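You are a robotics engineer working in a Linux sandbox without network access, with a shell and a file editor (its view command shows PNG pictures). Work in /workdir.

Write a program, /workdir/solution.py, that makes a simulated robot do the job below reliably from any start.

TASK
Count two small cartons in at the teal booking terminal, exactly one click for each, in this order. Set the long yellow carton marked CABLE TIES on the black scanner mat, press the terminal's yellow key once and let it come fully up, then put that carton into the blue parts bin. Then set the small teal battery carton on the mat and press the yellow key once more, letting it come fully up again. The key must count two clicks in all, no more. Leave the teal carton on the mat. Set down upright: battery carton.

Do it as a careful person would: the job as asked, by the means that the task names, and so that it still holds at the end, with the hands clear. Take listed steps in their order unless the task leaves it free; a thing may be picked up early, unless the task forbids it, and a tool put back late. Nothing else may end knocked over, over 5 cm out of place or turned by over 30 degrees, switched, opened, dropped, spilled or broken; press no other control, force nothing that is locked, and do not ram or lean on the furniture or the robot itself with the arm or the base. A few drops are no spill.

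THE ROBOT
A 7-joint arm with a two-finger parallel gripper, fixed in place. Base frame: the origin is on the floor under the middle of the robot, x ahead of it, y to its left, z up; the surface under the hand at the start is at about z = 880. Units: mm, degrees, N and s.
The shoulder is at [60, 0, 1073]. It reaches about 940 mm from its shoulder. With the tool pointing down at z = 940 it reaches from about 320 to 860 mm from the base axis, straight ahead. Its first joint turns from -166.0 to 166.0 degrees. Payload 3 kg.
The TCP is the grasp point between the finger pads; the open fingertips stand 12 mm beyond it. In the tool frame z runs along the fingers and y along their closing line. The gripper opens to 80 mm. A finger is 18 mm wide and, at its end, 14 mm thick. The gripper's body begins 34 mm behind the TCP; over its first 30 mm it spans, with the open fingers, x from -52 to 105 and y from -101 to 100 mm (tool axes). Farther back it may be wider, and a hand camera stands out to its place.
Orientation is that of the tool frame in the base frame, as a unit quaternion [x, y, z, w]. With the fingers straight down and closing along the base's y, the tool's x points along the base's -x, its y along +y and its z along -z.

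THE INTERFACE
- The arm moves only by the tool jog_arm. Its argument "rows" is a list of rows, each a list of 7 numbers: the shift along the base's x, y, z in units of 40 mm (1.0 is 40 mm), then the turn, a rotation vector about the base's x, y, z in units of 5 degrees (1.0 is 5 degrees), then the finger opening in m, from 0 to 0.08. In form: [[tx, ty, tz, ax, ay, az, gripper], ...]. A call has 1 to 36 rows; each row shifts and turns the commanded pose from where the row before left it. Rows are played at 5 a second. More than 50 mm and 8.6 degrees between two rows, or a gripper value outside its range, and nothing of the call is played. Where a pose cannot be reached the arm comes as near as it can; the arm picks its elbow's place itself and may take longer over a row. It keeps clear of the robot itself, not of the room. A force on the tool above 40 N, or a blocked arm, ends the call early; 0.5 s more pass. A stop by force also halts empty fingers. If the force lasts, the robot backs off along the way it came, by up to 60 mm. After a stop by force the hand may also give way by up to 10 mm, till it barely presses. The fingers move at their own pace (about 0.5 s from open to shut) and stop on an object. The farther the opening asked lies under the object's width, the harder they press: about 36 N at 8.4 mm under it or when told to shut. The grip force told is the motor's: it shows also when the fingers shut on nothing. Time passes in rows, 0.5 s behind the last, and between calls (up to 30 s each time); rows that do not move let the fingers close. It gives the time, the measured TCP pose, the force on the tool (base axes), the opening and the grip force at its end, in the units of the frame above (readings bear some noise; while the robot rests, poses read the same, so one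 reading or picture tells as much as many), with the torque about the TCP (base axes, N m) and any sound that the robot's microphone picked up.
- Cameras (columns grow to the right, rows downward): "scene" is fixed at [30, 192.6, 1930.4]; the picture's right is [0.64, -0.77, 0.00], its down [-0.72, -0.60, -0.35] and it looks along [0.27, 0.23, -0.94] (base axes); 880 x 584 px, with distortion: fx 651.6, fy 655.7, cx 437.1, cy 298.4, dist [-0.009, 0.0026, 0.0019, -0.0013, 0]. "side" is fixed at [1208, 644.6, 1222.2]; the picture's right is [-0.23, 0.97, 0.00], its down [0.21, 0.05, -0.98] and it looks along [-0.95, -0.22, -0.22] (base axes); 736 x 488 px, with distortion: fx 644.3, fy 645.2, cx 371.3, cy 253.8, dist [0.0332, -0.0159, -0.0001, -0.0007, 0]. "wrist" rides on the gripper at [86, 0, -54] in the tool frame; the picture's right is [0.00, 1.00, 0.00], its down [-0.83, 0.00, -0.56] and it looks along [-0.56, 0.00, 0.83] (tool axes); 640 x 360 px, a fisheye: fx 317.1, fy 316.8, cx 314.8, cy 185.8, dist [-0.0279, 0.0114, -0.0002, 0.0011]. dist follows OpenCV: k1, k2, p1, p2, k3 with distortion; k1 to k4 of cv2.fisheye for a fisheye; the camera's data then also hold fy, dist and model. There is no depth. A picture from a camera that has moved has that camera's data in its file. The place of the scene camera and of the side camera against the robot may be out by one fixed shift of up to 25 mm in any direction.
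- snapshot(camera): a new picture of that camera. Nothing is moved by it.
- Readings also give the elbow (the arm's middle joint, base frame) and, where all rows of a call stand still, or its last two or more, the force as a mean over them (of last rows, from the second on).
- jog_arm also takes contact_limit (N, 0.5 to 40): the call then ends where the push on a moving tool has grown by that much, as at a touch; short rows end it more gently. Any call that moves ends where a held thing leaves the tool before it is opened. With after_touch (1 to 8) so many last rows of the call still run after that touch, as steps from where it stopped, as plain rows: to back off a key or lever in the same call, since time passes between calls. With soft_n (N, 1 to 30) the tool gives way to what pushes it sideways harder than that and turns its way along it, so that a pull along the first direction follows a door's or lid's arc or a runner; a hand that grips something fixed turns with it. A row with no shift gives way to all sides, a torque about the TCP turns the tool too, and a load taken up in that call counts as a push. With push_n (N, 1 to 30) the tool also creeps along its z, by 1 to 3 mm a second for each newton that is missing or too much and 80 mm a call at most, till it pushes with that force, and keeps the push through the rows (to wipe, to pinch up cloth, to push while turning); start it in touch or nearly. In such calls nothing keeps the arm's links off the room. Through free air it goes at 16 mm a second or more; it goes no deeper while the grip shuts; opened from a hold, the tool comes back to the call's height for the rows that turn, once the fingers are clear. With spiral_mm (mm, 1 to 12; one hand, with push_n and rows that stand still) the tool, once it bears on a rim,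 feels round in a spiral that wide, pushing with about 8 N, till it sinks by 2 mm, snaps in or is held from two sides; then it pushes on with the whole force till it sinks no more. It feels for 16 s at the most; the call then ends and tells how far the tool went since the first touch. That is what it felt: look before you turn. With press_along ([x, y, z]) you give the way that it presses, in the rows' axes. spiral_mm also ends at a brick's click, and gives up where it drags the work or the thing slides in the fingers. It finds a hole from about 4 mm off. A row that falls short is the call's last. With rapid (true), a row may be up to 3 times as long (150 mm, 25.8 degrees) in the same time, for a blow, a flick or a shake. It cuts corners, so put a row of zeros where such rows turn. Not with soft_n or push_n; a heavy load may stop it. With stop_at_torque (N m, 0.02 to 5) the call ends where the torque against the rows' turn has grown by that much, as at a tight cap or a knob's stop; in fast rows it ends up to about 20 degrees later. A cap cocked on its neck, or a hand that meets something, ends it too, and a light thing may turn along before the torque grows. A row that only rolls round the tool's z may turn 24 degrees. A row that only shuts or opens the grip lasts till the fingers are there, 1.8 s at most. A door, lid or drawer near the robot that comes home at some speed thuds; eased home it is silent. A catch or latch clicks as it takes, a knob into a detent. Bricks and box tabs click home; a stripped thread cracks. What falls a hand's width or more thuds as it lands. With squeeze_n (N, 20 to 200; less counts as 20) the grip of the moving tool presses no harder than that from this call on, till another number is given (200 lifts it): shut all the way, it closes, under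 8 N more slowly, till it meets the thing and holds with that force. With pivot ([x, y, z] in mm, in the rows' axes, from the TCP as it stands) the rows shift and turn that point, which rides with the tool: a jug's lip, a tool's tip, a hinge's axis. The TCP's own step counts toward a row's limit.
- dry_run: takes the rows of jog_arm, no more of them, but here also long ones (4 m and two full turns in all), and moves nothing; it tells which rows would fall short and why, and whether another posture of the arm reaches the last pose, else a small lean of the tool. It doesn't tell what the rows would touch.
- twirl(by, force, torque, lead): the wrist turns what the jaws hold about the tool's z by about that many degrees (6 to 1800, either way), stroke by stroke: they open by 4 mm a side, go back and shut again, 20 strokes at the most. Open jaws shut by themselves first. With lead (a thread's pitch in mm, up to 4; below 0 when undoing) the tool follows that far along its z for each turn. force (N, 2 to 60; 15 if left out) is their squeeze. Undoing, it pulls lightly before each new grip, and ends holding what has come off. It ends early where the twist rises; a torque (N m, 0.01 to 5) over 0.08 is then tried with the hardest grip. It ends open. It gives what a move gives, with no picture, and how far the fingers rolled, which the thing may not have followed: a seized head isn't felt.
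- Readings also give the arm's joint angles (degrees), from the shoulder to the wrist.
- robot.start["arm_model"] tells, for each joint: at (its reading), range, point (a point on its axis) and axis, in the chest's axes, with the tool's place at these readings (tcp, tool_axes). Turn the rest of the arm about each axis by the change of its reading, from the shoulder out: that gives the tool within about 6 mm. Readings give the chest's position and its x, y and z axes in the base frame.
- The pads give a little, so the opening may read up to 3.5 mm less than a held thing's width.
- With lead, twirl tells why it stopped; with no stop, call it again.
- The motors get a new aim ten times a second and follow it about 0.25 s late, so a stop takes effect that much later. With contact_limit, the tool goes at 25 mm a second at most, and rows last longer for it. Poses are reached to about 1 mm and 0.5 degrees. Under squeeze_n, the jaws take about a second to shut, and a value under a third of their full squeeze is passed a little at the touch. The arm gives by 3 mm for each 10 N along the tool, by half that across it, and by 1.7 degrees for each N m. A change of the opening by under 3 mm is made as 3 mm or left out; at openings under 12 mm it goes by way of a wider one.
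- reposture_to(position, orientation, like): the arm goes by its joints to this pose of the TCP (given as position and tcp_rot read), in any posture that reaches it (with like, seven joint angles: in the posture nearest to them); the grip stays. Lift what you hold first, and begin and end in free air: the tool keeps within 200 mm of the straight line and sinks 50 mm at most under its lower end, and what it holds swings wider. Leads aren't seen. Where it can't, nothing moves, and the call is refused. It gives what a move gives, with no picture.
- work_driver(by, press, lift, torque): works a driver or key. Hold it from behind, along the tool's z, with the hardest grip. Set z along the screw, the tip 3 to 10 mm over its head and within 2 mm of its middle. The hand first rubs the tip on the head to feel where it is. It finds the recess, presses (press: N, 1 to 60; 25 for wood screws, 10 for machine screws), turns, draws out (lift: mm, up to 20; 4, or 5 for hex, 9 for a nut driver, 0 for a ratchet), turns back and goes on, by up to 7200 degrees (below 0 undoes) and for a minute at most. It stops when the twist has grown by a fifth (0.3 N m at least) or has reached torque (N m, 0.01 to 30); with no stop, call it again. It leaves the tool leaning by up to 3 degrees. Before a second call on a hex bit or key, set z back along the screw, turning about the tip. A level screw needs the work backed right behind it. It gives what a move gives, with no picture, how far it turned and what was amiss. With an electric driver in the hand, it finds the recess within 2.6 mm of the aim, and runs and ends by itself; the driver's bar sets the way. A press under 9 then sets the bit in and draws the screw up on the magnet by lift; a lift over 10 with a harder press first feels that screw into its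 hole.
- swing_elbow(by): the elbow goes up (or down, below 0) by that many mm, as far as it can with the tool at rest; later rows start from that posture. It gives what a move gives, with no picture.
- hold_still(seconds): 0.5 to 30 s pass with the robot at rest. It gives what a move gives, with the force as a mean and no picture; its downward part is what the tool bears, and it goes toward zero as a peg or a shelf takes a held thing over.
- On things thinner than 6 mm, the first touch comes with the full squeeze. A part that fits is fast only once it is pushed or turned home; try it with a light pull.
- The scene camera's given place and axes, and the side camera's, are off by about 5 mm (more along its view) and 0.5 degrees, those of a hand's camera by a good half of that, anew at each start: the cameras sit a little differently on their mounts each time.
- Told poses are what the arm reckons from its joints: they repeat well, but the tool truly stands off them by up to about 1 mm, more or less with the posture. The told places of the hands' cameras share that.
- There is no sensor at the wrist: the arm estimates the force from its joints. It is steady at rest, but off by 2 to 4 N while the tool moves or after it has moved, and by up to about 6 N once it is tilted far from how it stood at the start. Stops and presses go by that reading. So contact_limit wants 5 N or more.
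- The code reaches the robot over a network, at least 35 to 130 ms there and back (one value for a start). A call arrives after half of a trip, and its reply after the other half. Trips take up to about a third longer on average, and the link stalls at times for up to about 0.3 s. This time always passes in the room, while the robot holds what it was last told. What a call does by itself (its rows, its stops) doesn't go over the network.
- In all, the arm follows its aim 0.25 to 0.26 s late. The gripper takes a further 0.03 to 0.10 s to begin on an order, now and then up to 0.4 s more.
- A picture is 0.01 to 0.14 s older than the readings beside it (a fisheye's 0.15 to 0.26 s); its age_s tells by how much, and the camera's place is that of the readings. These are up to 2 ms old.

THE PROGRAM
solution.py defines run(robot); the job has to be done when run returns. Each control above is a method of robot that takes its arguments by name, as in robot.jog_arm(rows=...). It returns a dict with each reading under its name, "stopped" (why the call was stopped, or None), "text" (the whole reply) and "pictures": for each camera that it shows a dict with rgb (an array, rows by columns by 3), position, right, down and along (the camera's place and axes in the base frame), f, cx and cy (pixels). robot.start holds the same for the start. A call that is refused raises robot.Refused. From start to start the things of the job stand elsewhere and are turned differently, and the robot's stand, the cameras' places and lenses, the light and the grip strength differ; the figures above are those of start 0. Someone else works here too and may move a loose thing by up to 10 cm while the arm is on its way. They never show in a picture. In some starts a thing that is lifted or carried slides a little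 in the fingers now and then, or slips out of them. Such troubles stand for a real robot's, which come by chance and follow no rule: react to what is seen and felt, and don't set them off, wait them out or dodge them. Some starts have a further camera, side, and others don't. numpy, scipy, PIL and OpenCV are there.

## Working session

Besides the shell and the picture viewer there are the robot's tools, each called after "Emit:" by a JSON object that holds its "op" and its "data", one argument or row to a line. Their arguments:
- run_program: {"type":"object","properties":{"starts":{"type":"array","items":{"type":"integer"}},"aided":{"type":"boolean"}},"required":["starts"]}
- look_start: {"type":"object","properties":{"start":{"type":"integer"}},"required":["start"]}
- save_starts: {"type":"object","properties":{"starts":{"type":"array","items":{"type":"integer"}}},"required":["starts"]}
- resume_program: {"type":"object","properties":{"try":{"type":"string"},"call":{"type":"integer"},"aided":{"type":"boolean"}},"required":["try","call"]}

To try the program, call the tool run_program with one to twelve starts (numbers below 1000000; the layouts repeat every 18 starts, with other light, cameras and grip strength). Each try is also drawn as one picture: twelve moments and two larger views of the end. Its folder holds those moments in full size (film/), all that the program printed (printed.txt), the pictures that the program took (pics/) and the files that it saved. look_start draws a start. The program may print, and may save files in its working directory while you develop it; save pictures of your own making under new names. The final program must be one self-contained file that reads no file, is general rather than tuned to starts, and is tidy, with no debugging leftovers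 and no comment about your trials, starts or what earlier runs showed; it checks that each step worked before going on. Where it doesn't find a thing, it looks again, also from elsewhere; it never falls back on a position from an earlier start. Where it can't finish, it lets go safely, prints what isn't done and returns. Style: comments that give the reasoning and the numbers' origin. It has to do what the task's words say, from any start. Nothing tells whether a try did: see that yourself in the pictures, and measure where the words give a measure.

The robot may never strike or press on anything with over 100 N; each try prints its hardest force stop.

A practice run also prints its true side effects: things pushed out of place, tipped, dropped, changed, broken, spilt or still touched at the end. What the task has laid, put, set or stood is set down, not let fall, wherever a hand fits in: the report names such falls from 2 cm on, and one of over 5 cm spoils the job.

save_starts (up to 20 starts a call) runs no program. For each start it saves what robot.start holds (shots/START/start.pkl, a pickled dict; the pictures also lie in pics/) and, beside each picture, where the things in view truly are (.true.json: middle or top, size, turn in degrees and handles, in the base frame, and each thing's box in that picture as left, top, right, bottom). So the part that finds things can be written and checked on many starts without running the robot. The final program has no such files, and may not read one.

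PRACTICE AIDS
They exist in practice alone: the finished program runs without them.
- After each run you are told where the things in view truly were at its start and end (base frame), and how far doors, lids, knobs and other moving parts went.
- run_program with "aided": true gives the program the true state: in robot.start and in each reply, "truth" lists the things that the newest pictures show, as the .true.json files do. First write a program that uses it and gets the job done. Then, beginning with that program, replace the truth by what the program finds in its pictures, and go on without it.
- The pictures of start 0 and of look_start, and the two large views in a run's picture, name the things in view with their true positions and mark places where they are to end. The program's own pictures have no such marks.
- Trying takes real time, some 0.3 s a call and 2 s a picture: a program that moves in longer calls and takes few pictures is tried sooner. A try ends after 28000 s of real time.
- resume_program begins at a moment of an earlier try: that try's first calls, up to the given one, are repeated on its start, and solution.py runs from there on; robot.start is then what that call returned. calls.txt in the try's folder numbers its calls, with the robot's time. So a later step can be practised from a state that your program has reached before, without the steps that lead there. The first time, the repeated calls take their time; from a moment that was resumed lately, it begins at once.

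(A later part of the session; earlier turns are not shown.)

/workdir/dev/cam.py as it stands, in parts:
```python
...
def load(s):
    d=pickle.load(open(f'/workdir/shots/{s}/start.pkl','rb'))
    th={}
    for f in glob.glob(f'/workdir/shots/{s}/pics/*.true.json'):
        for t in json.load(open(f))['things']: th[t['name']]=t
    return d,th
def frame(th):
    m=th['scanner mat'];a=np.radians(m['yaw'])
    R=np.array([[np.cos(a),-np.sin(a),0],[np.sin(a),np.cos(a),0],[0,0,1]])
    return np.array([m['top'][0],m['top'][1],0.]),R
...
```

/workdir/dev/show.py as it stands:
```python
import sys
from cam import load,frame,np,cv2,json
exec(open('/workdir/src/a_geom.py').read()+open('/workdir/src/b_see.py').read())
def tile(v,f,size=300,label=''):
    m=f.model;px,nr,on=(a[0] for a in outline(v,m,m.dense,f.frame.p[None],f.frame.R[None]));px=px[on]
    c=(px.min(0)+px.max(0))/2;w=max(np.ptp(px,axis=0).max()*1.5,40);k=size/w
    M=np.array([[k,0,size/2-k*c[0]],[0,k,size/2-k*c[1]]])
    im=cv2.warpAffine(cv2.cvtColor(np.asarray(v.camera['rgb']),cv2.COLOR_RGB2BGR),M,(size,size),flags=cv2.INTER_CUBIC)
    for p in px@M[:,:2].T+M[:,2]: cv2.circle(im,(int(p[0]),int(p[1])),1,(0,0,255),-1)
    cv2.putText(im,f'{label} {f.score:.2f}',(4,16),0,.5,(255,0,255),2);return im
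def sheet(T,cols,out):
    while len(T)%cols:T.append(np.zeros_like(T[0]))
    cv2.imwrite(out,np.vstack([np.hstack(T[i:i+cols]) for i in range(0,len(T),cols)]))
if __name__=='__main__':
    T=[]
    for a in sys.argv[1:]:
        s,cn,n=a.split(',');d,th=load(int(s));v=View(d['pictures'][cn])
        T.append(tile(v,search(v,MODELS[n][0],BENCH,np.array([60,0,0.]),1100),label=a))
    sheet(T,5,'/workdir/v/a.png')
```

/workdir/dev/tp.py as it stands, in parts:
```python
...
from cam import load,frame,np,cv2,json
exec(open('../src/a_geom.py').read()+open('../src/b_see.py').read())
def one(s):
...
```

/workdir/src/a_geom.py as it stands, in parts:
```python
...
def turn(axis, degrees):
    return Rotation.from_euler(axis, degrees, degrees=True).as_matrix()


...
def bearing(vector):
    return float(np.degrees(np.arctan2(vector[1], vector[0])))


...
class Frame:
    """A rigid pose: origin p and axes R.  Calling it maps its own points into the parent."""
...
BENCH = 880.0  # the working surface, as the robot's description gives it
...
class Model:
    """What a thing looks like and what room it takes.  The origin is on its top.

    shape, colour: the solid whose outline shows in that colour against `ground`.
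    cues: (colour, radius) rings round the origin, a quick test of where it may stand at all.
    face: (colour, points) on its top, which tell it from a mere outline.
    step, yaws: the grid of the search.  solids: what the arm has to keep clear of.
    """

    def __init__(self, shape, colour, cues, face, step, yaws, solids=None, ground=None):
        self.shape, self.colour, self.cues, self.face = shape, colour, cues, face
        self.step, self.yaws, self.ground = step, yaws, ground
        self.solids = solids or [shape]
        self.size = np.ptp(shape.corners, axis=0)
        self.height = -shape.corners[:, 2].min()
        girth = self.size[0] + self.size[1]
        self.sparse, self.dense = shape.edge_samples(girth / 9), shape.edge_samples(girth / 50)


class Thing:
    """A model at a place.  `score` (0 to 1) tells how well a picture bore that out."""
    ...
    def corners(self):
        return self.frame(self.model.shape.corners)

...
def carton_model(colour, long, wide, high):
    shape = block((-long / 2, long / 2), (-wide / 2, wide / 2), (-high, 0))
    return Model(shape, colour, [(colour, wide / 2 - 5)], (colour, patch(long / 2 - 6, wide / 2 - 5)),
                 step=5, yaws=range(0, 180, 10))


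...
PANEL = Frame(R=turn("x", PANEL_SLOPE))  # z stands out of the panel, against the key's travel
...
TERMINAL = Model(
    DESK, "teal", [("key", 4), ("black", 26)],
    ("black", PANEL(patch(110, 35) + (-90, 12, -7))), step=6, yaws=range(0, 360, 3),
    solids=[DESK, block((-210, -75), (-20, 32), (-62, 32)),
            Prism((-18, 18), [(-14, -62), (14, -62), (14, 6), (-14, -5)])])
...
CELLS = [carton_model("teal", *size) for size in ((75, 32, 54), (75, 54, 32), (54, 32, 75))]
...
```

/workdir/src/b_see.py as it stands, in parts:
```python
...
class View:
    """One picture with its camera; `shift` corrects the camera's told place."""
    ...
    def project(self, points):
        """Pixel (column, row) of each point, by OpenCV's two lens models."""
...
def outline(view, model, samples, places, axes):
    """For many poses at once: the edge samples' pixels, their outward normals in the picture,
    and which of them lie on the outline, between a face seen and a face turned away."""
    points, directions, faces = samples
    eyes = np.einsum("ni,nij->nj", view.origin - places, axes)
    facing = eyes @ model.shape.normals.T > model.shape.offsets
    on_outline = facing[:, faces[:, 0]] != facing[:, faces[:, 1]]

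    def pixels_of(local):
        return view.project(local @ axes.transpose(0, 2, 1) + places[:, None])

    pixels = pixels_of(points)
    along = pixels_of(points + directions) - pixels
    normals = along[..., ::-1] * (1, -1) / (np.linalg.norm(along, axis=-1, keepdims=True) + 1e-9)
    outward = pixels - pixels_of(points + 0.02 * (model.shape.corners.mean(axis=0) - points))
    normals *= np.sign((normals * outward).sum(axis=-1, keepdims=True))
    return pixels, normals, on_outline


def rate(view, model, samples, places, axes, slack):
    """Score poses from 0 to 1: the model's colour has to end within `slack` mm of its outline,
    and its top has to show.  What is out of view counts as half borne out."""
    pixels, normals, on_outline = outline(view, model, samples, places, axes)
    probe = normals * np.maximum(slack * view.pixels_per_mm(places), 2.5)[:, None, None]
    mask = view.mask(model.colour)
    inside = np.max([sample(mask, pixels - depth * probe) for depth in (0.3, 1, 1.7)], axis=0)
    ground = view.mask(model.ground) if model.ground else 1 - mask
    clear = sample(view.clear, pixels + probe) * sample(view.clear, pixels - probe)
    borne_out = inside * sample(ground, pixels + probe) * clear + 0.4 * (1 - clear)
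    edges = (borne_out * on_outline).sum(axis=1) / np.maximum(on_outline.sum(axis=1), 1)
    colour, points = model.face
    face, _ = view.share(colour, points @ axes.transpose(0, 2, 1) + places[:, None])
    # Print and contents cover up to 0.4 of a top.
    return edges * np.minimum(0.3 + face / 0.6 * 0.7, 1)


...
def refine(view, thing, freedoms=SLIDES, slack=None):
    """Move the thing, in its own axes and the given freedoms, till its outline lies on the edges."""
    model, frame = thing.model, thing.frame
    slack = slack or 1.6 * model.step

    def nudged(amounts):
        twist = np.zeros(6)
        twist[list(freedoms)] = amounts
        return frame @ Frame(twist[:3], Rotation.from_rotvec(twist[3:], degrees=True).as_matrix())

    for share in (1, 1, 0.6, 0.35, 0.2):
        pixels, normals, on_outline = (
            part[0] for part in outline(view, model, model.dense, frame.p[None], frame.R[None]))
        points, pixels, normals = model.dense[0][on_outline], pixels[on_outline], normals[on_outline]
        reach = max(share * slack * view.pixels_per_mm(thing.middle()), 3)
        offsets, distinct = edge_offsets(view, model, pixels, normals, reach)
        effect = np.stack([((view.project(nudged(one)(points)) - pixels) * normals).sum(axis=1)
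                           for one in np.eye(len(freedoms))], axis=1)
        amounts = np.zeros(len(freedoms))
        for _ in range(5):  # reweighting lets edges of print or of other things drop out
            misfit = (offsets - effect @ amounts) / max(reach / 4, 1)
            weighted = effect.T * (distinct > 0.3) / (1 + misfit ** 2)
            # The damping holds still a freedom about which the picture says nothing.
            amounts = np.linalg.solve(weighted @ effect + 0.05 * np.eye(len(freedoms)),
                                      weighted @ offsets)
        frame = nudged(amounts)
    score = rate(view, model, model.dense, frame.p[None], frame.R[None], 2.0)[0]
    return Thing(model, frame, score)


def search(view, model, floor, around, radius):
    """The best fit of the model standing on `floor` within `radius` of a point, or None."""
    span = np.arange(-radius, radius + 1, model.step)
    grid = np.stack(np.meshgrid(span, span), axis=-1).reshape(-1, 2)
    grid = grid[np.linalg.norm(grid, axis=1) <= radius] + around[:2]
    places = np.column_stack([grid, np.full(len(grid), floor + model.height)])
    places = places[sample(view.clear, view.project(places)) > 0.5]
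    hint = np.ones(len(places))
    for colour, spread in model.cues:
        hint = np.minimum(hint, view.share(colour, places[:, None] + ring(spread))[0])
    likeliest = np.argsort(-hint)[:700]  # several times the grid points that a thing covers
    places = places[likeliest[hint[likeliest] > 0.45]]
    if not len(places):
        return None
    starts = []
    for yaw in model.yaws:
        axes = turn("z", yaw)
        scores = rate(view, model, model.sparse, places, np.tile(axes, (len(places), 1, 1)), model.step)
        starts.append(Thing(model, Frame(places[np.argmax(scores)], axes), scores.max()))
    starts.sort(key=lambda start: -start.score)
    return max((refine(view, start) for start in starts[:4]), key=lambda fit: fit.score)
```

View /workdir/v/a.png

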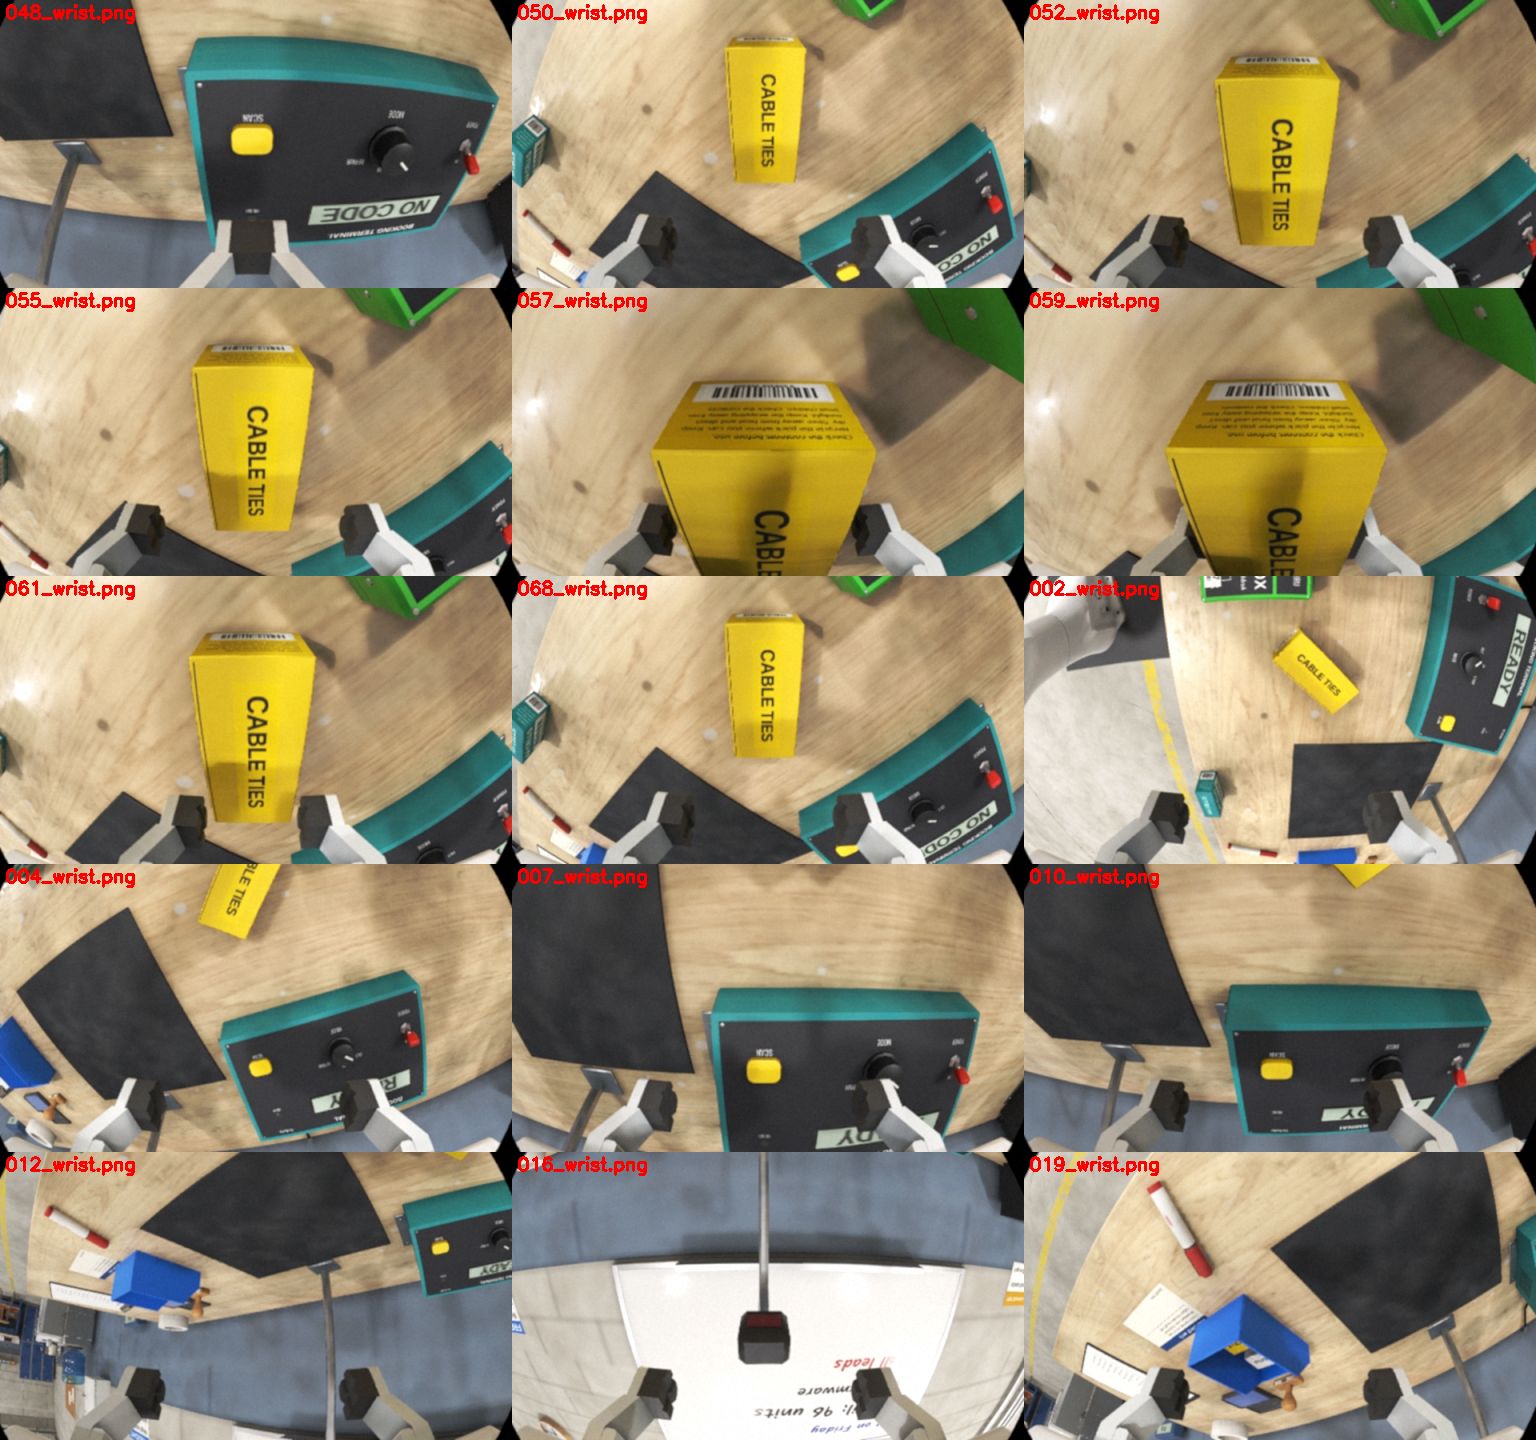

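```bash
cd /workdir; tail -n +41 runs/004_start0/printed.txt | cut -c1-700; echo; tail -25 runs/004_start0/calls.txt | cut -c1-200; echo; grep -n -i -E "left the tool|opening|passed" runs/003_start0/printed.txt | tail -14 | cut -c1-330; cd dev;  python3 - <<'E'
from show import *
T=[]
for s in range(0,78):
    d,th=load(s);t=th['battery box'];v=View(d['pictures']['wrist'])
    f=Thing(CELLS[0],Frame(t['centre'][:2]+[934],turn('z',t['yaw'])))
    px=v.project(f.corners())
    if (px>20).all() and (px[:,0]<600).all() and (px[:,1]<300).all(): T.append(tile(v,f,label=str(s)))
print(len(T));sheet(T[:20],5,'/workdir/v/a.png')
E
```

```text
{'stopped': None, 't': 43.3, 'wrist_force': [0.0, 0.0, -0.5], 'mean force': [0.08, -0.2, -0.43], 'opening': 49.5, 'finger_force': 17.9}
GO [134.8 452.6 957.8] -> t: 44.5 | position: [134.5, 452.3, 958.1] | tcp_rot: [-0.399, 0.917, 0.0, 0.001] | wrist_force: [1.3, -0.7, -1.5] | moment: [0.08, 0.04, -0.22] | opening: 39.4 | finger_force: 0.0 | joint angles: [70.4, -5.6, 10.3, 143.6, 1.4, 41.8, 32.6] | elbow: [62.9, 52.1, 1395.0] | joints allow a turn about the tool's z of: [80.0, -240.0] | chest position: [0.0, -0.2, 1073.0] | chest axes: [[1.0, 0.0, 0.0], [0.0, 1.0, 0.0001], [0.0, -0.0001, 1.0]] | stopped in row 2: the held thing left the tool; the commanded pose is now the measured one
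{'stopped': None, 't': 46.2, 'wrist_force': [1.3, -1.0, -1.1], 'mean force': [1.28, -1.06, -1.12], 'opening': 0.0, 'finger_force': 28.3}
{'stopped': 'stopped in row 1: the force on the tool passed its limit at 113 N (the readings are from after the stop); the commanded pose is now the measured one', 't': 47.2, 'wrist_force': [0.9, 1.2, 0.3], 'opening': 0.0, 'finger_force': 28.0, 'stops so far': '1, the hardest at 113 N', 'stopped in row 1': 'the force on the tool passed its limit at 113 N (the readings are from after the stop); the commanded pose is now the measured one'}
{'stopped': "stopped in row 3: the force on the tool changed by as much as was asked; the commanded pose now lies on the row's line, as far along as the tool got", 't': 48.3, 'wrist_force': [0.8, 0.6, 2.3], 'opening': 0.0, 'finger_force': 28.5, 'stops so far': '1, the hardest at 113 N', 'stopped in row 3': "the force on the tool changed by as much as was asked; the commanded pose now lies on the row's line, as far along as the tool got"} [134.4 452.8 931.8]
{'stopped': None, 't': 49.5, 'wrist_force': [0.7, 1.7, 0.6], 'mean force': [0.78, 1.57, 0.64], 'opening': 62.0, 'finger_force': 0.0, 'stops so far': '1, the hardest at 113 N'}
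GO [ 134.4  452.7 1021.8] -> t: 50.7 | position: [134.3, 452.0, 1021.7] | tcp_rot: [-0.399, 0.917, 0.0, 0.001] | wrist_force: [1.9, 1.5, 0.0] | moment: [-0.22, 0.1, -0.15] | opening: 62.0 | finger_force: 0.1 | joint angles: [69.4, -12.0, 11.0, 139.7, 2.8, 52.1, 31.5] | elbow: [50.0, 18.1, 1399.1] | joints allow a turn about the tool's z of: [90.0, -240.0] | chest position: [0.0, -0.1, 1073.0] | chest axes: [[1.0, 0.0, 0.0], [0.0, 1.0, 0.0], [0.0, 0.0, 1.0]] | stops so far: 1, the hardest at 113 N

37 28.2 s jog_arm
38 28.3 s snapshot
39 28.4 s snapshot
40 29.4 s jog_arm
41 34.9 s jog_arm
42 36.0 s jog_arm
43 36.1 s snapshot
44 38.2 s jog_arm
45 38.3 s snapshot
46 39.3 s jog_arm
47 39.3 s snapshot
48 40.1 s jog_arm
49 40.2 s snapshot
50 41.2 s jog_arm
51 41.3 s snapshot
52 43.3 s jog_arm
53 43.4 s snapshot
54 44.5 s jog_arm
55 44.6 s snapshot
56 46.2 s hold_still
57 47.2 s jog_arm
58 48.3 s jog_arm
59 49.5 s jog_arm
60 50.7 s jog_arm
61 50.7 s snapshot

35:GO [190.  651.  960.7] -> t: 34.3 | position: [184.4, 612.1, 1020.5] | tcp_rot: [0.579, 0.804, 0.087, -0.107] | wrist_force: [0.8, -1.6, -0.8] | moment: [0.02, 0.05, -0.14] | opening: 0.0 | finger_force: 18.0 | joint angles: [-36.7, -28.6, 107.5, 114.9, 47.3, 50.6, 118.5] | elbow: [-32.1, 166.9, 1339.0] | out of reach, approa
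36:{'stopped': None, 't': 40.7, 'position': [184.5, 614.5, 1017.0], 'wrist_force': [0.2, -0.4, -1.0], 'moment': [0.01, -0.01, -0.11], 'opening': 0.0, 'finger_force': 18.5} t: 40.7
41:opening: 0.0
48:GO [ 190.   629.9 1016.9] -> t: 41.5 | position: [184.5, 614.6, 1017.0] | tcp_rot: [0.579, 0.804, 0.087, -0.106] | wrist_force: [0.2, -0.5, -1.0] | moment: [0.01, -0.01, -0.11] | opening: 0.0 | finger_force: 18.5 | joint angles: [-38.1, -28.3, 109.3, 114.6, 46.9, 49.9, 118.8] | elbow: [-28.9, 168.7, 1338.1] | out of reach, ap
49:GO [ 135  452 1020] -> t: 42.4 | position: [184.5, 614.6, 1017.0] | tcp_rot: [0.579, 0.804, 0.087, -0.106] | wrist_force: [0.2, -0.4, -1.0] | moment: [0.0, -0.01, -0.1] | opening: 80.0 | finger_force: 0.2 | joint angles: [-38.1, -28.3, 109.3, 114.6, 46.9, 49.9, 118.8] | elbow: [-28.9, 168.7, 1338.1] | out of reach, approached
50:GO [135 452 908] -> t: 44.3 | position: [135.5, 451.3, 907.0] | tcp_rot: [0.579, 0.804, 0.088, -0.107] | wrist_force: [0.4, -0.2, -1.2] | moment: [0.08, -0.05, 0.04] | opening: 80.0 | finger_force: 0.0 | joint angles: [-4.7, -21.8, 90.4, 149.1, 63.8, 29.4, 103.7] | elbow: [-51.0, 92.0, 1366.1] | joints allow a turn about the 
51:{'stopped': None, 't': 48.1, 'position': [135.8, 451.8, 907.7], 'wrist_force': [1.4, -0.2, -1.3], 'mean force': [1.1, -0.3, -0.87], 'moment': [0.07, -0.01, 0.0], 'opening': 0.0, 'finger_force': 20.6}
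52:{'stopped': None, 't': 49.1, 'position': [135.8, 451.9, 907.8], 'wrist_force': [1.4, -0.2, -1.2], 'mean force': [1.37, -0.14, -1.22], 'moment': [0.07, -0.01, 0.0], 'opening': 0.0, 'finger_force': 20.5}
53:GO [135 452 960] -> t: 50.3 | position: [134.2, 452.1, 960.2] | tcp_rot: [0.579, 0.804, 0.087, -0.106] | wrist_force: [1.4, 0.9, -1.8] | moment: [-0.1, -0.04, -0.11] | opening: 0.0 | finger_force: 20.5 | joint angles: [9.1, -29.4, 73.3, 148.5, 59.1, 40.1, 108.6] | elbow: [-85.1, 57.0, 1360.0] | joints allow a turn about the t
54:{'stopped': None, 't': 52.0, 'position': [134.5, 452.1, 960.1], 'wrist_force': [1.4, 0.9, -1.8], 'mean force': [1.43, 0.89, -1.79], 'moment': [-0.1, -0.04, -0.11], 'opening': 0.0, 'finger_force': 19.7}
55:{'stopped': None, 't': 52.8, 'position': [135.6, 452.4, 920.3], 'wrist_force': [1.2, -0.5, 0.8], 'moment': [-0.04, -0.06, 0.02], 'opening': 0.0, 'finger_force': 20.1}
56:{'stopped': None, 't': 55.7, 'position': [135.0, 452.7, 895.9], 'wrist_force': [3.0, -0.7, -0.3], 'moment': [-0.02, 0.11, 0.15], 'opening': 0.0, 'finger_force': 19.9}
57:{'stopped': None, 't': 56.9, 'position': [135.1, 452.5, 895.9], 'wrist_force': [3.0, -0.8, -0.3], 'mean force': [2.98, -0.76, -0.36], 'moment': [-0.01, 0.11, 0.15], 'opening': 62.0, 'finger_force': 0.1}
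58:GO [ 135  452 1000] -> t: 58.1 | position: [135.0, 450.8, 1000.1] | tcp_rot: [0.58, 0.803, 0.087, -0.106] | wrist_force: [1.7, 0.9, -1.4] | moment: [-0.16, 0.06, -0.08] | opening: 62.0 | finger_force: 0.1 | joint angles: [15.3, -33.0, 64.1, 147.5, 54.6, 46.3, 112.1] | elbow: [-96.8, 34.2, 1358.1] | joints allow a turn about t
50
```

View /workdir/v/a.png

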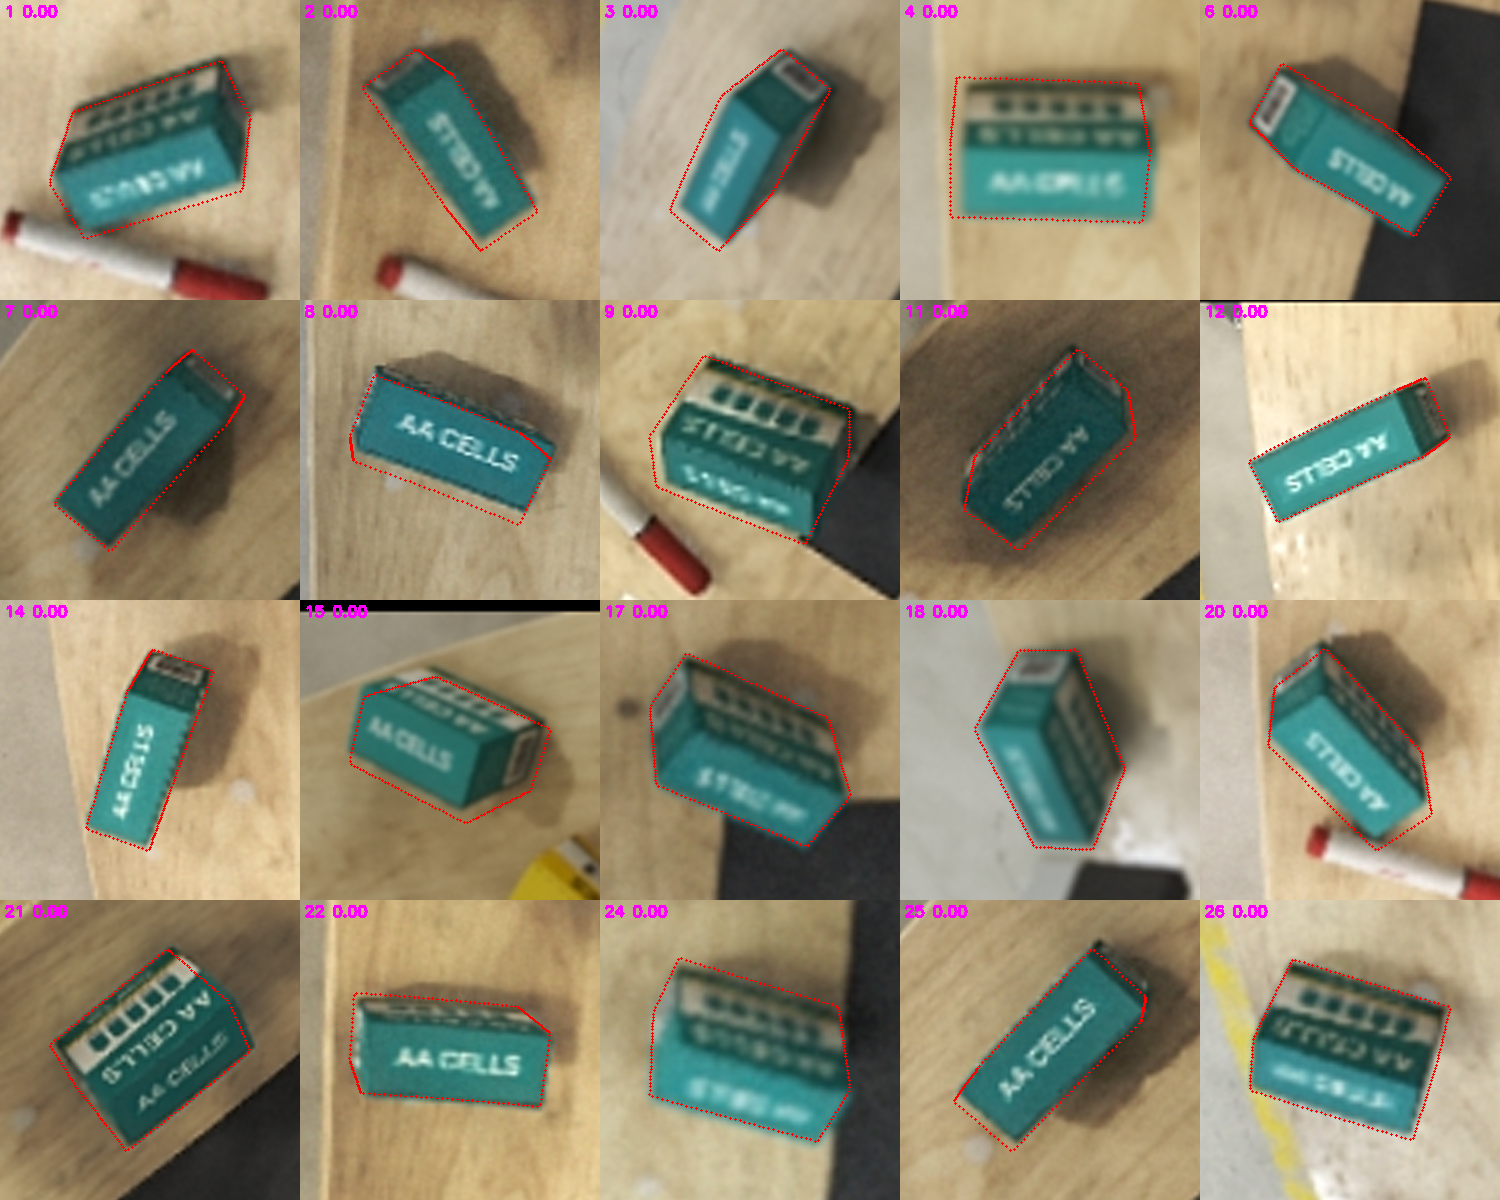

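```bash
cd /workdir; python3 - <<'E'
import re
p='src/a_geom.py';s=open(p).read()
s=s.replace('''    step, yaws: the grid of the search.  solids: what the arm has to keep clear of.
    """

    def __init__(self, shape, colour, cues, face, step, yaws, solids=None, ground=None):
        self.shape, self.colour, self.cues, self.face = shape, colour, cues, face
        self.step, self.yaws, self.ground = step, yaws, ground
''','''    step, yaws: the grid of the search.  solids: what the arm has to keep clear of.
    plain: how far down from its top the colour is unbroken by print.
    """

    def __init__(self, shape, colour, cues, face, step, yaws, solids=None, ground=None, plain=np.inf):
        self.shape, self.colour, self.cues, self.face = shape, colour, cues, face
        self.step, self.yaws, self.ground, self.plain = step, yaws, ground, plain
''')
s=s.replace('''step=5, yaws=range(0, 180, 10))''','''step=5, yaws=range(0, 180, 10), plain=0.45 * high)''')
open(p,'w').write(s)
p='src/b_see.py';s=open(p).read()
s=s.replace('''    and which of them lie on the outline, between a face seen and a face turned away."""''','''    and their weights.  Only those on the outline count, between a face seen and a face turned
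    away, and little where print may reach the edge."""''')
s=s.replace('''    return pixels, normals, on_outline
''','''    return pixels, normals, on_outline * np.where(points[:, 2] > -model.plain, 1, 0.2)
''')
s=s.replace('''    pixels, normals, on_outline = outline(view, model, samples, places, axes)''','''    pixels, normals, weights = outline(view, model, samples, places, axes)''')
s=s.replace('''(borne_out * on_outline).sum(axis=1) / np.maximum(on_outline.sum(axis=1), 1)''','''(borne_out * weights).sum(axis=1) / np.maximum(weights.sum(axis=1), 1)''')
s=s.replace('''        pixels, normals, on_outline = (
            part[0] for part in outline(view, model, model.dense, frame.p[None], frame.R[None]))
        points, pixels, normals = model.dense[0][on_outline], pixels[on_outline], normals[on_outline]
''','''        pixels, normals, weights = (
            part[0] for part in outline(view, model, model.dense, frame.p[None], frame.R[None]))
        points, pixels, normals, weights = (
            part[weights > 0] for part in (model.dense[0], pixels, normals, weights))
''')
s=s.replace('''weighted = effect.T * (distinct > 0.3) / (1 + misfit ** 2)''','''weighted = effect.T * weights * (distinct > 0.3) / (1 + misfit ** 2)''')
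s=s.replace('''    return max((refine(view, start) for start in starts[:4]), key=lambda fit: fit.score)
''','''    best = max((refine(view, start) for start in starts[:5]), key=lambda fit: fit.score)
    about_face = Thing(model, best.frame @ Frame(R=turn("z", 180)))  # the bin looks much alike so
    return max(best, refine(view, best), refine(view, about_face), key=lambda fit: fit.score)
''')
open(p,'w').write(s)
E
sed -i 's/px=px\[on\]/px=px[on>0]/' dev/show.py
cd dev; OMP_NUM_THREADS=1 python3 tp.py 0 78
python3 - <<'E'
from show import *
import pickle
L=pickle.load(open('/workdir/runs/004_start0/log.pkl','rb'))
T=[]
for i,(cn,pic,txt) in enumerate(L):
    if cn!='wrist' or i not in (0,6,8):continue
    v=View(pic);f=search(v,TERMINAL,BENCH,np.array([190,658,0.]),60);print(i,f.frame.p,f.score,bearing(f.frame.R[:,0]))
    xs,ys=np.meshgrid(np.arange(-230,50,.5),np.arange(140,-50,-.5))
    P=(f.frame@PANEL)(np.stack([xs,ys,np.full(xs.shape,-7.)],-1));px=v.project(P).astype(np.float32)
    T.append(cv2.remap(cv2.cvtColor(np.asarray(pic['rgb']),cv2.COLOR_RGB2BGR),px[...,0],px[...,1],cv2.INTER_LINEAR))
sheet(T,3,'/workdir/v/a.png')
for s in (0,1,2,11,40):
    d,_=load(s);m=d['arm_model'];print(d['chest position'],m['joints'][1] if 'joints' in m else m)
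E
```

```text
time 1.083584950520442
scene mat 77 scores [0.5  0.77 0.93] rms [8.  8.  0.4] max [16.6 18.9  1.1] bad [(32, 0.62, 357, 0)]
scene terminal 78 scores [0.31 0.55 0.79] rms [10.2  9.3  0.5] max [32.3 19.2  1.1] bad []
scene bin 72 scores [0.55 0.58 0.84] rms [9.4 8.4 0.6] max [24.2 19.1  1.4] bad [(54, 0.96, 8, -179), (63, 0.95, 4, 179), (57, 0.92, 1, -178), (74, 0.88, 8, -175), (18, 0.87, 24, -179)]
scene ties 77 scores [0.56 0.7  0.99] rms [9.7 8.5 0.6] max [29.1 17.7  1.7] bad [(59, 0.5, 2, -28)]
scene cells 78 scores [0.79 0.85 0.93] rms [8.8 8.5 0.9] max [22.7 17.2  4.9] bad []
wrist mat 77 scores [0.55 0.67 0.87] rms [3.  2.7 0.2] max [ 7.1 11.8  0.6] bad [(28, 0.93, 892, -27)]
wrist terminal 55 scores [0.44 0.58 0.89] rms [3.9 4.5 0.3] max [10.8 12.9  1.1] bad [(70, 0.33, 137, 42), (42, 0.33, 114, 102), (1, 0.32, 210, 36), (68, 0.32, 80, 12), (72, 0.31, 106, 36)]
wrist bin 56 scores [0.29 0.53 0.85] rms [5.4 3.9 1.3] max [14.   8.6  3.1] bad [(21, 0.53, 34, -23), (29, 0.48, 32, 82), (67, 0.45, 57, -96), (55, 0.44, 44, 5), (19, 0.43, 17, 176)]
wrist ties 55 scores [0.63 0.73 0.9 ] rms [2.9 3.2 0.6] max [ 8.5 11.9  1.7] bad [(71, 0.47, 32, 87), (7, 0.35, 25, -2), (25, 0.26, 31, -2), (77, 0.25, 35, 88), (68, 0.21, 386, 75)]
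wrist cells 71 scores [0.61 0.71 0.85] rms [3.9 3.2 1.4] max [10.5 12.9  3.7] bad [(44, 0.65, 24, -62), (59, 0.56, 341, -33), (10, 0.29, 26, 88), (5, 0.0, 1412, 999), (30, 0.0, 1412, 999)]
0 [188.02873411 657.18082147 942.        ] 0.8914502571736064 0.020601802280585318
6 [187.88437867 654.53311618 942.        ] 0.8868583930390221 0.015541550417274015
8 [188.15199178 656.42287528 942.        ] 0.8973914294370583 -0.04631442296172016
[-0.1, -0.1, 1072.9] {'at': [78.22, -13.81, 24.83, 110.63, 5.8, 82.03, 101.62], 'range': [[-164.0, 164.0], [-99.0, 99.0], [-164.0, 164.0], [6.0, 174.0], [-164.0, 164.0], [-33.0, 179.0], [-209.0, 119.0]], 'point': [[60.0, 0.0, 0.0], [60.0, 0.0, 0.0], [44.6, -73.8, 306.9], [25.5, 4.4, 324.7], [-61.5, 386.4, 352.5], [-61.5, 386.4, 352.5], [-79.1, 472.5, 245.4]], 'axis': [[0.0, 0.0, 1.0], [-0.9789, 0.2041, 0.0], [-0.0487, -0.2337, 0.9711], [-0.9717, -0.214, -0.1002], [-0.1993, 0.97, -0.1394], [-0.9795, -0.2012, -0.0002], [0.0003, -0.0007, -1.0]], 'slides': [False, False, False, False, False, False, False], 'tcp': [-79.1, 472.5, 145.4], 'tool_axes': [[-1.0, 0.0001, -0.0003], [0.0001, 1.0, -0.0007], [0.0003, -0.0007, -1.0]]}
[0.0, -0.1, 1073.0] {'at': [65.08, -15.25, 1.72, 107.86, 0.43, 87.37, 66.72], 'range': [[-164.0, 164.0], [-99.0, 99.0], [-164.0, 164.0], [6.0, 174.0], [-164.0, 164.0], [-33.0, 179.0], [-209.0, 119.0]], 'point': [[60.0, 0.0, 0.0], [60.0, 0.0, 0.0], [25.0, -75.4, 304.9], [56.3, -2.2, 326.6], [208.8, 353.9, 391.4], [208.8, 353.9, 391.4], [243.6, 434.8, 284.4]], 'axis': [[0.0, 0.0, 1.0], [-0.9069, 0.4213, 0.0], [-0.1108, -0.2385, 0.9648], [-0.9187, 0.3949, -0.0079], [0.3948, 0.9176, -0.0458], [-0.9186, 0.3952, -0.0004], [0.0004, 0.0, -1.0]], 'slides': [False, False, False, False, False, False, False], 'tcp': [243.6, 434.8, 184.4],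 'tool_axes': [[-1.0, 0.0001, -0.0004], [0.0001, 1.0, 0.0], [0.0004, 0.0, -1.0]]}
[-0.1, 0.1, 1072.9] {'at': [16.91, -15.67, 1.53, 109.47, 0.39, 86.17, 18.38], 'range': [[-164.0, 164.0], [-99.0, 99.0], [-164.0, 164.0], [6.0, 174.0], [-164.0, 164.0], [-33.0, 179.0], [-209.0, 119.0]], 'point': [[60.0, 0.0, 0.0], [60.0, 0.0, 0.0], [-21.6, -24.8, 304.3], [53.7, 0.4, 326.5], [422.4, 123.4, 383.4], [422.4, 123.4, 383.4], [505.9, 151.0, 276.4]], 'axis': [[0.0, 0.0, 1.0], [-0.2908, 0.9568, 0.0], [-0.2584, -0.0785, 0.9629], [-0.3154, 0.9489, -0.0072], [0.947, 0.3142, -0.0664], [-0.315, 0.9491, -0.0005], [0.0006, -0.0003, -1.0]], 'slides': [False, False, False, False, False, False, False], 'tcp': [506.0, 151.0, 176.4], 'tool_axes': [[-1.0, 0.0004, -0.0006], [0.0004, 1.0, -0.0003], [0.0006, -0.0003, -1.0]]}
[-0.1, 0.1, 1073.1] {'at': [64.08, -11.5, 21.16, 106.74, 4.16, 84.01, 84.41], 'range': [[-164.0, 164.0], [-99.0, 99.0], [-164.0, 164.0], [6.0, 174.0], [-164.0, 164.0], [-33.0, 179.0], [-209.0, 119.0]], 'point': [[60.0, 0.0, 0.0], [60.0, 0.0, 0.0], [32.5, -56.7, 309.7], [38.6, 24.2, 325.0], [70.7, 413.4, 366.8], [70.7, 413.4, 366.8], [79.2, 501.0, 259.8]], 'axis': [[0.0, 0.0, 1.0], [-0.8994, 0.4371, 0.0], [-0.0871, -0.1793, 0.9799], [-0.9934, 0.0895, -0.072], [0.0967, 0.9898, -0.1043], [-0.9953, 0.0973, 0.0003], [-0.0003, 0.0001, -1.0]], 'slides': [False, False, False, False, False, False, False], 'tcp': [79.2, 501.0, 159.8], 'tool_axes': [[-1.0, -0.0001, 0.0003], [-0.0001, 1.0, 0.0001], [-0.0003, 0.0001, -1.0]]}
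[-0.2, 0.0, 1073.2] {'at': [69.92, -32.26, 24.82, 127.19, 13.08, 82.89, 89.64], 'range': [[-164.0, 164.0], [-99.0, 99.0], [-164.0, 164.0], [6.0, 174.0], [-164.0, 164.0], [-33.0, 179.0], [-209.0, 119.0]], 'point': [[60.0, 0.0, 0.0], [60.0, 0.0, 0.0], [2.1, -158.4, 267.2], [-8.7, -87.0, 307.2], [-24.7, 304.1, 338.8], [-24.7, 304.1, 338.8], [-24.2, 392.0, 231.7]], 'axis': [[0.0, 0.0, 1.0], [-0.9392, 0.3433, 0.0], [-0.1833, -0.5013, 0.8457], [-0.9743, -0.0218, -0.2241], [0.0066, 0.9921, -0.1253], [-1.0, 0.0067, 0.0005], [-0.0006, -0.0015, -1.0]], 'slides': [False, False, False, False, False, False, False], 'tcp': [-24.2, 391.8, 131.7], 'tool_axes': [[-1.0, 0.0005, 0.0006], [0.0005, 1.0, -0.0015], [-0.0006, -0.0015, -1.0]]}
```

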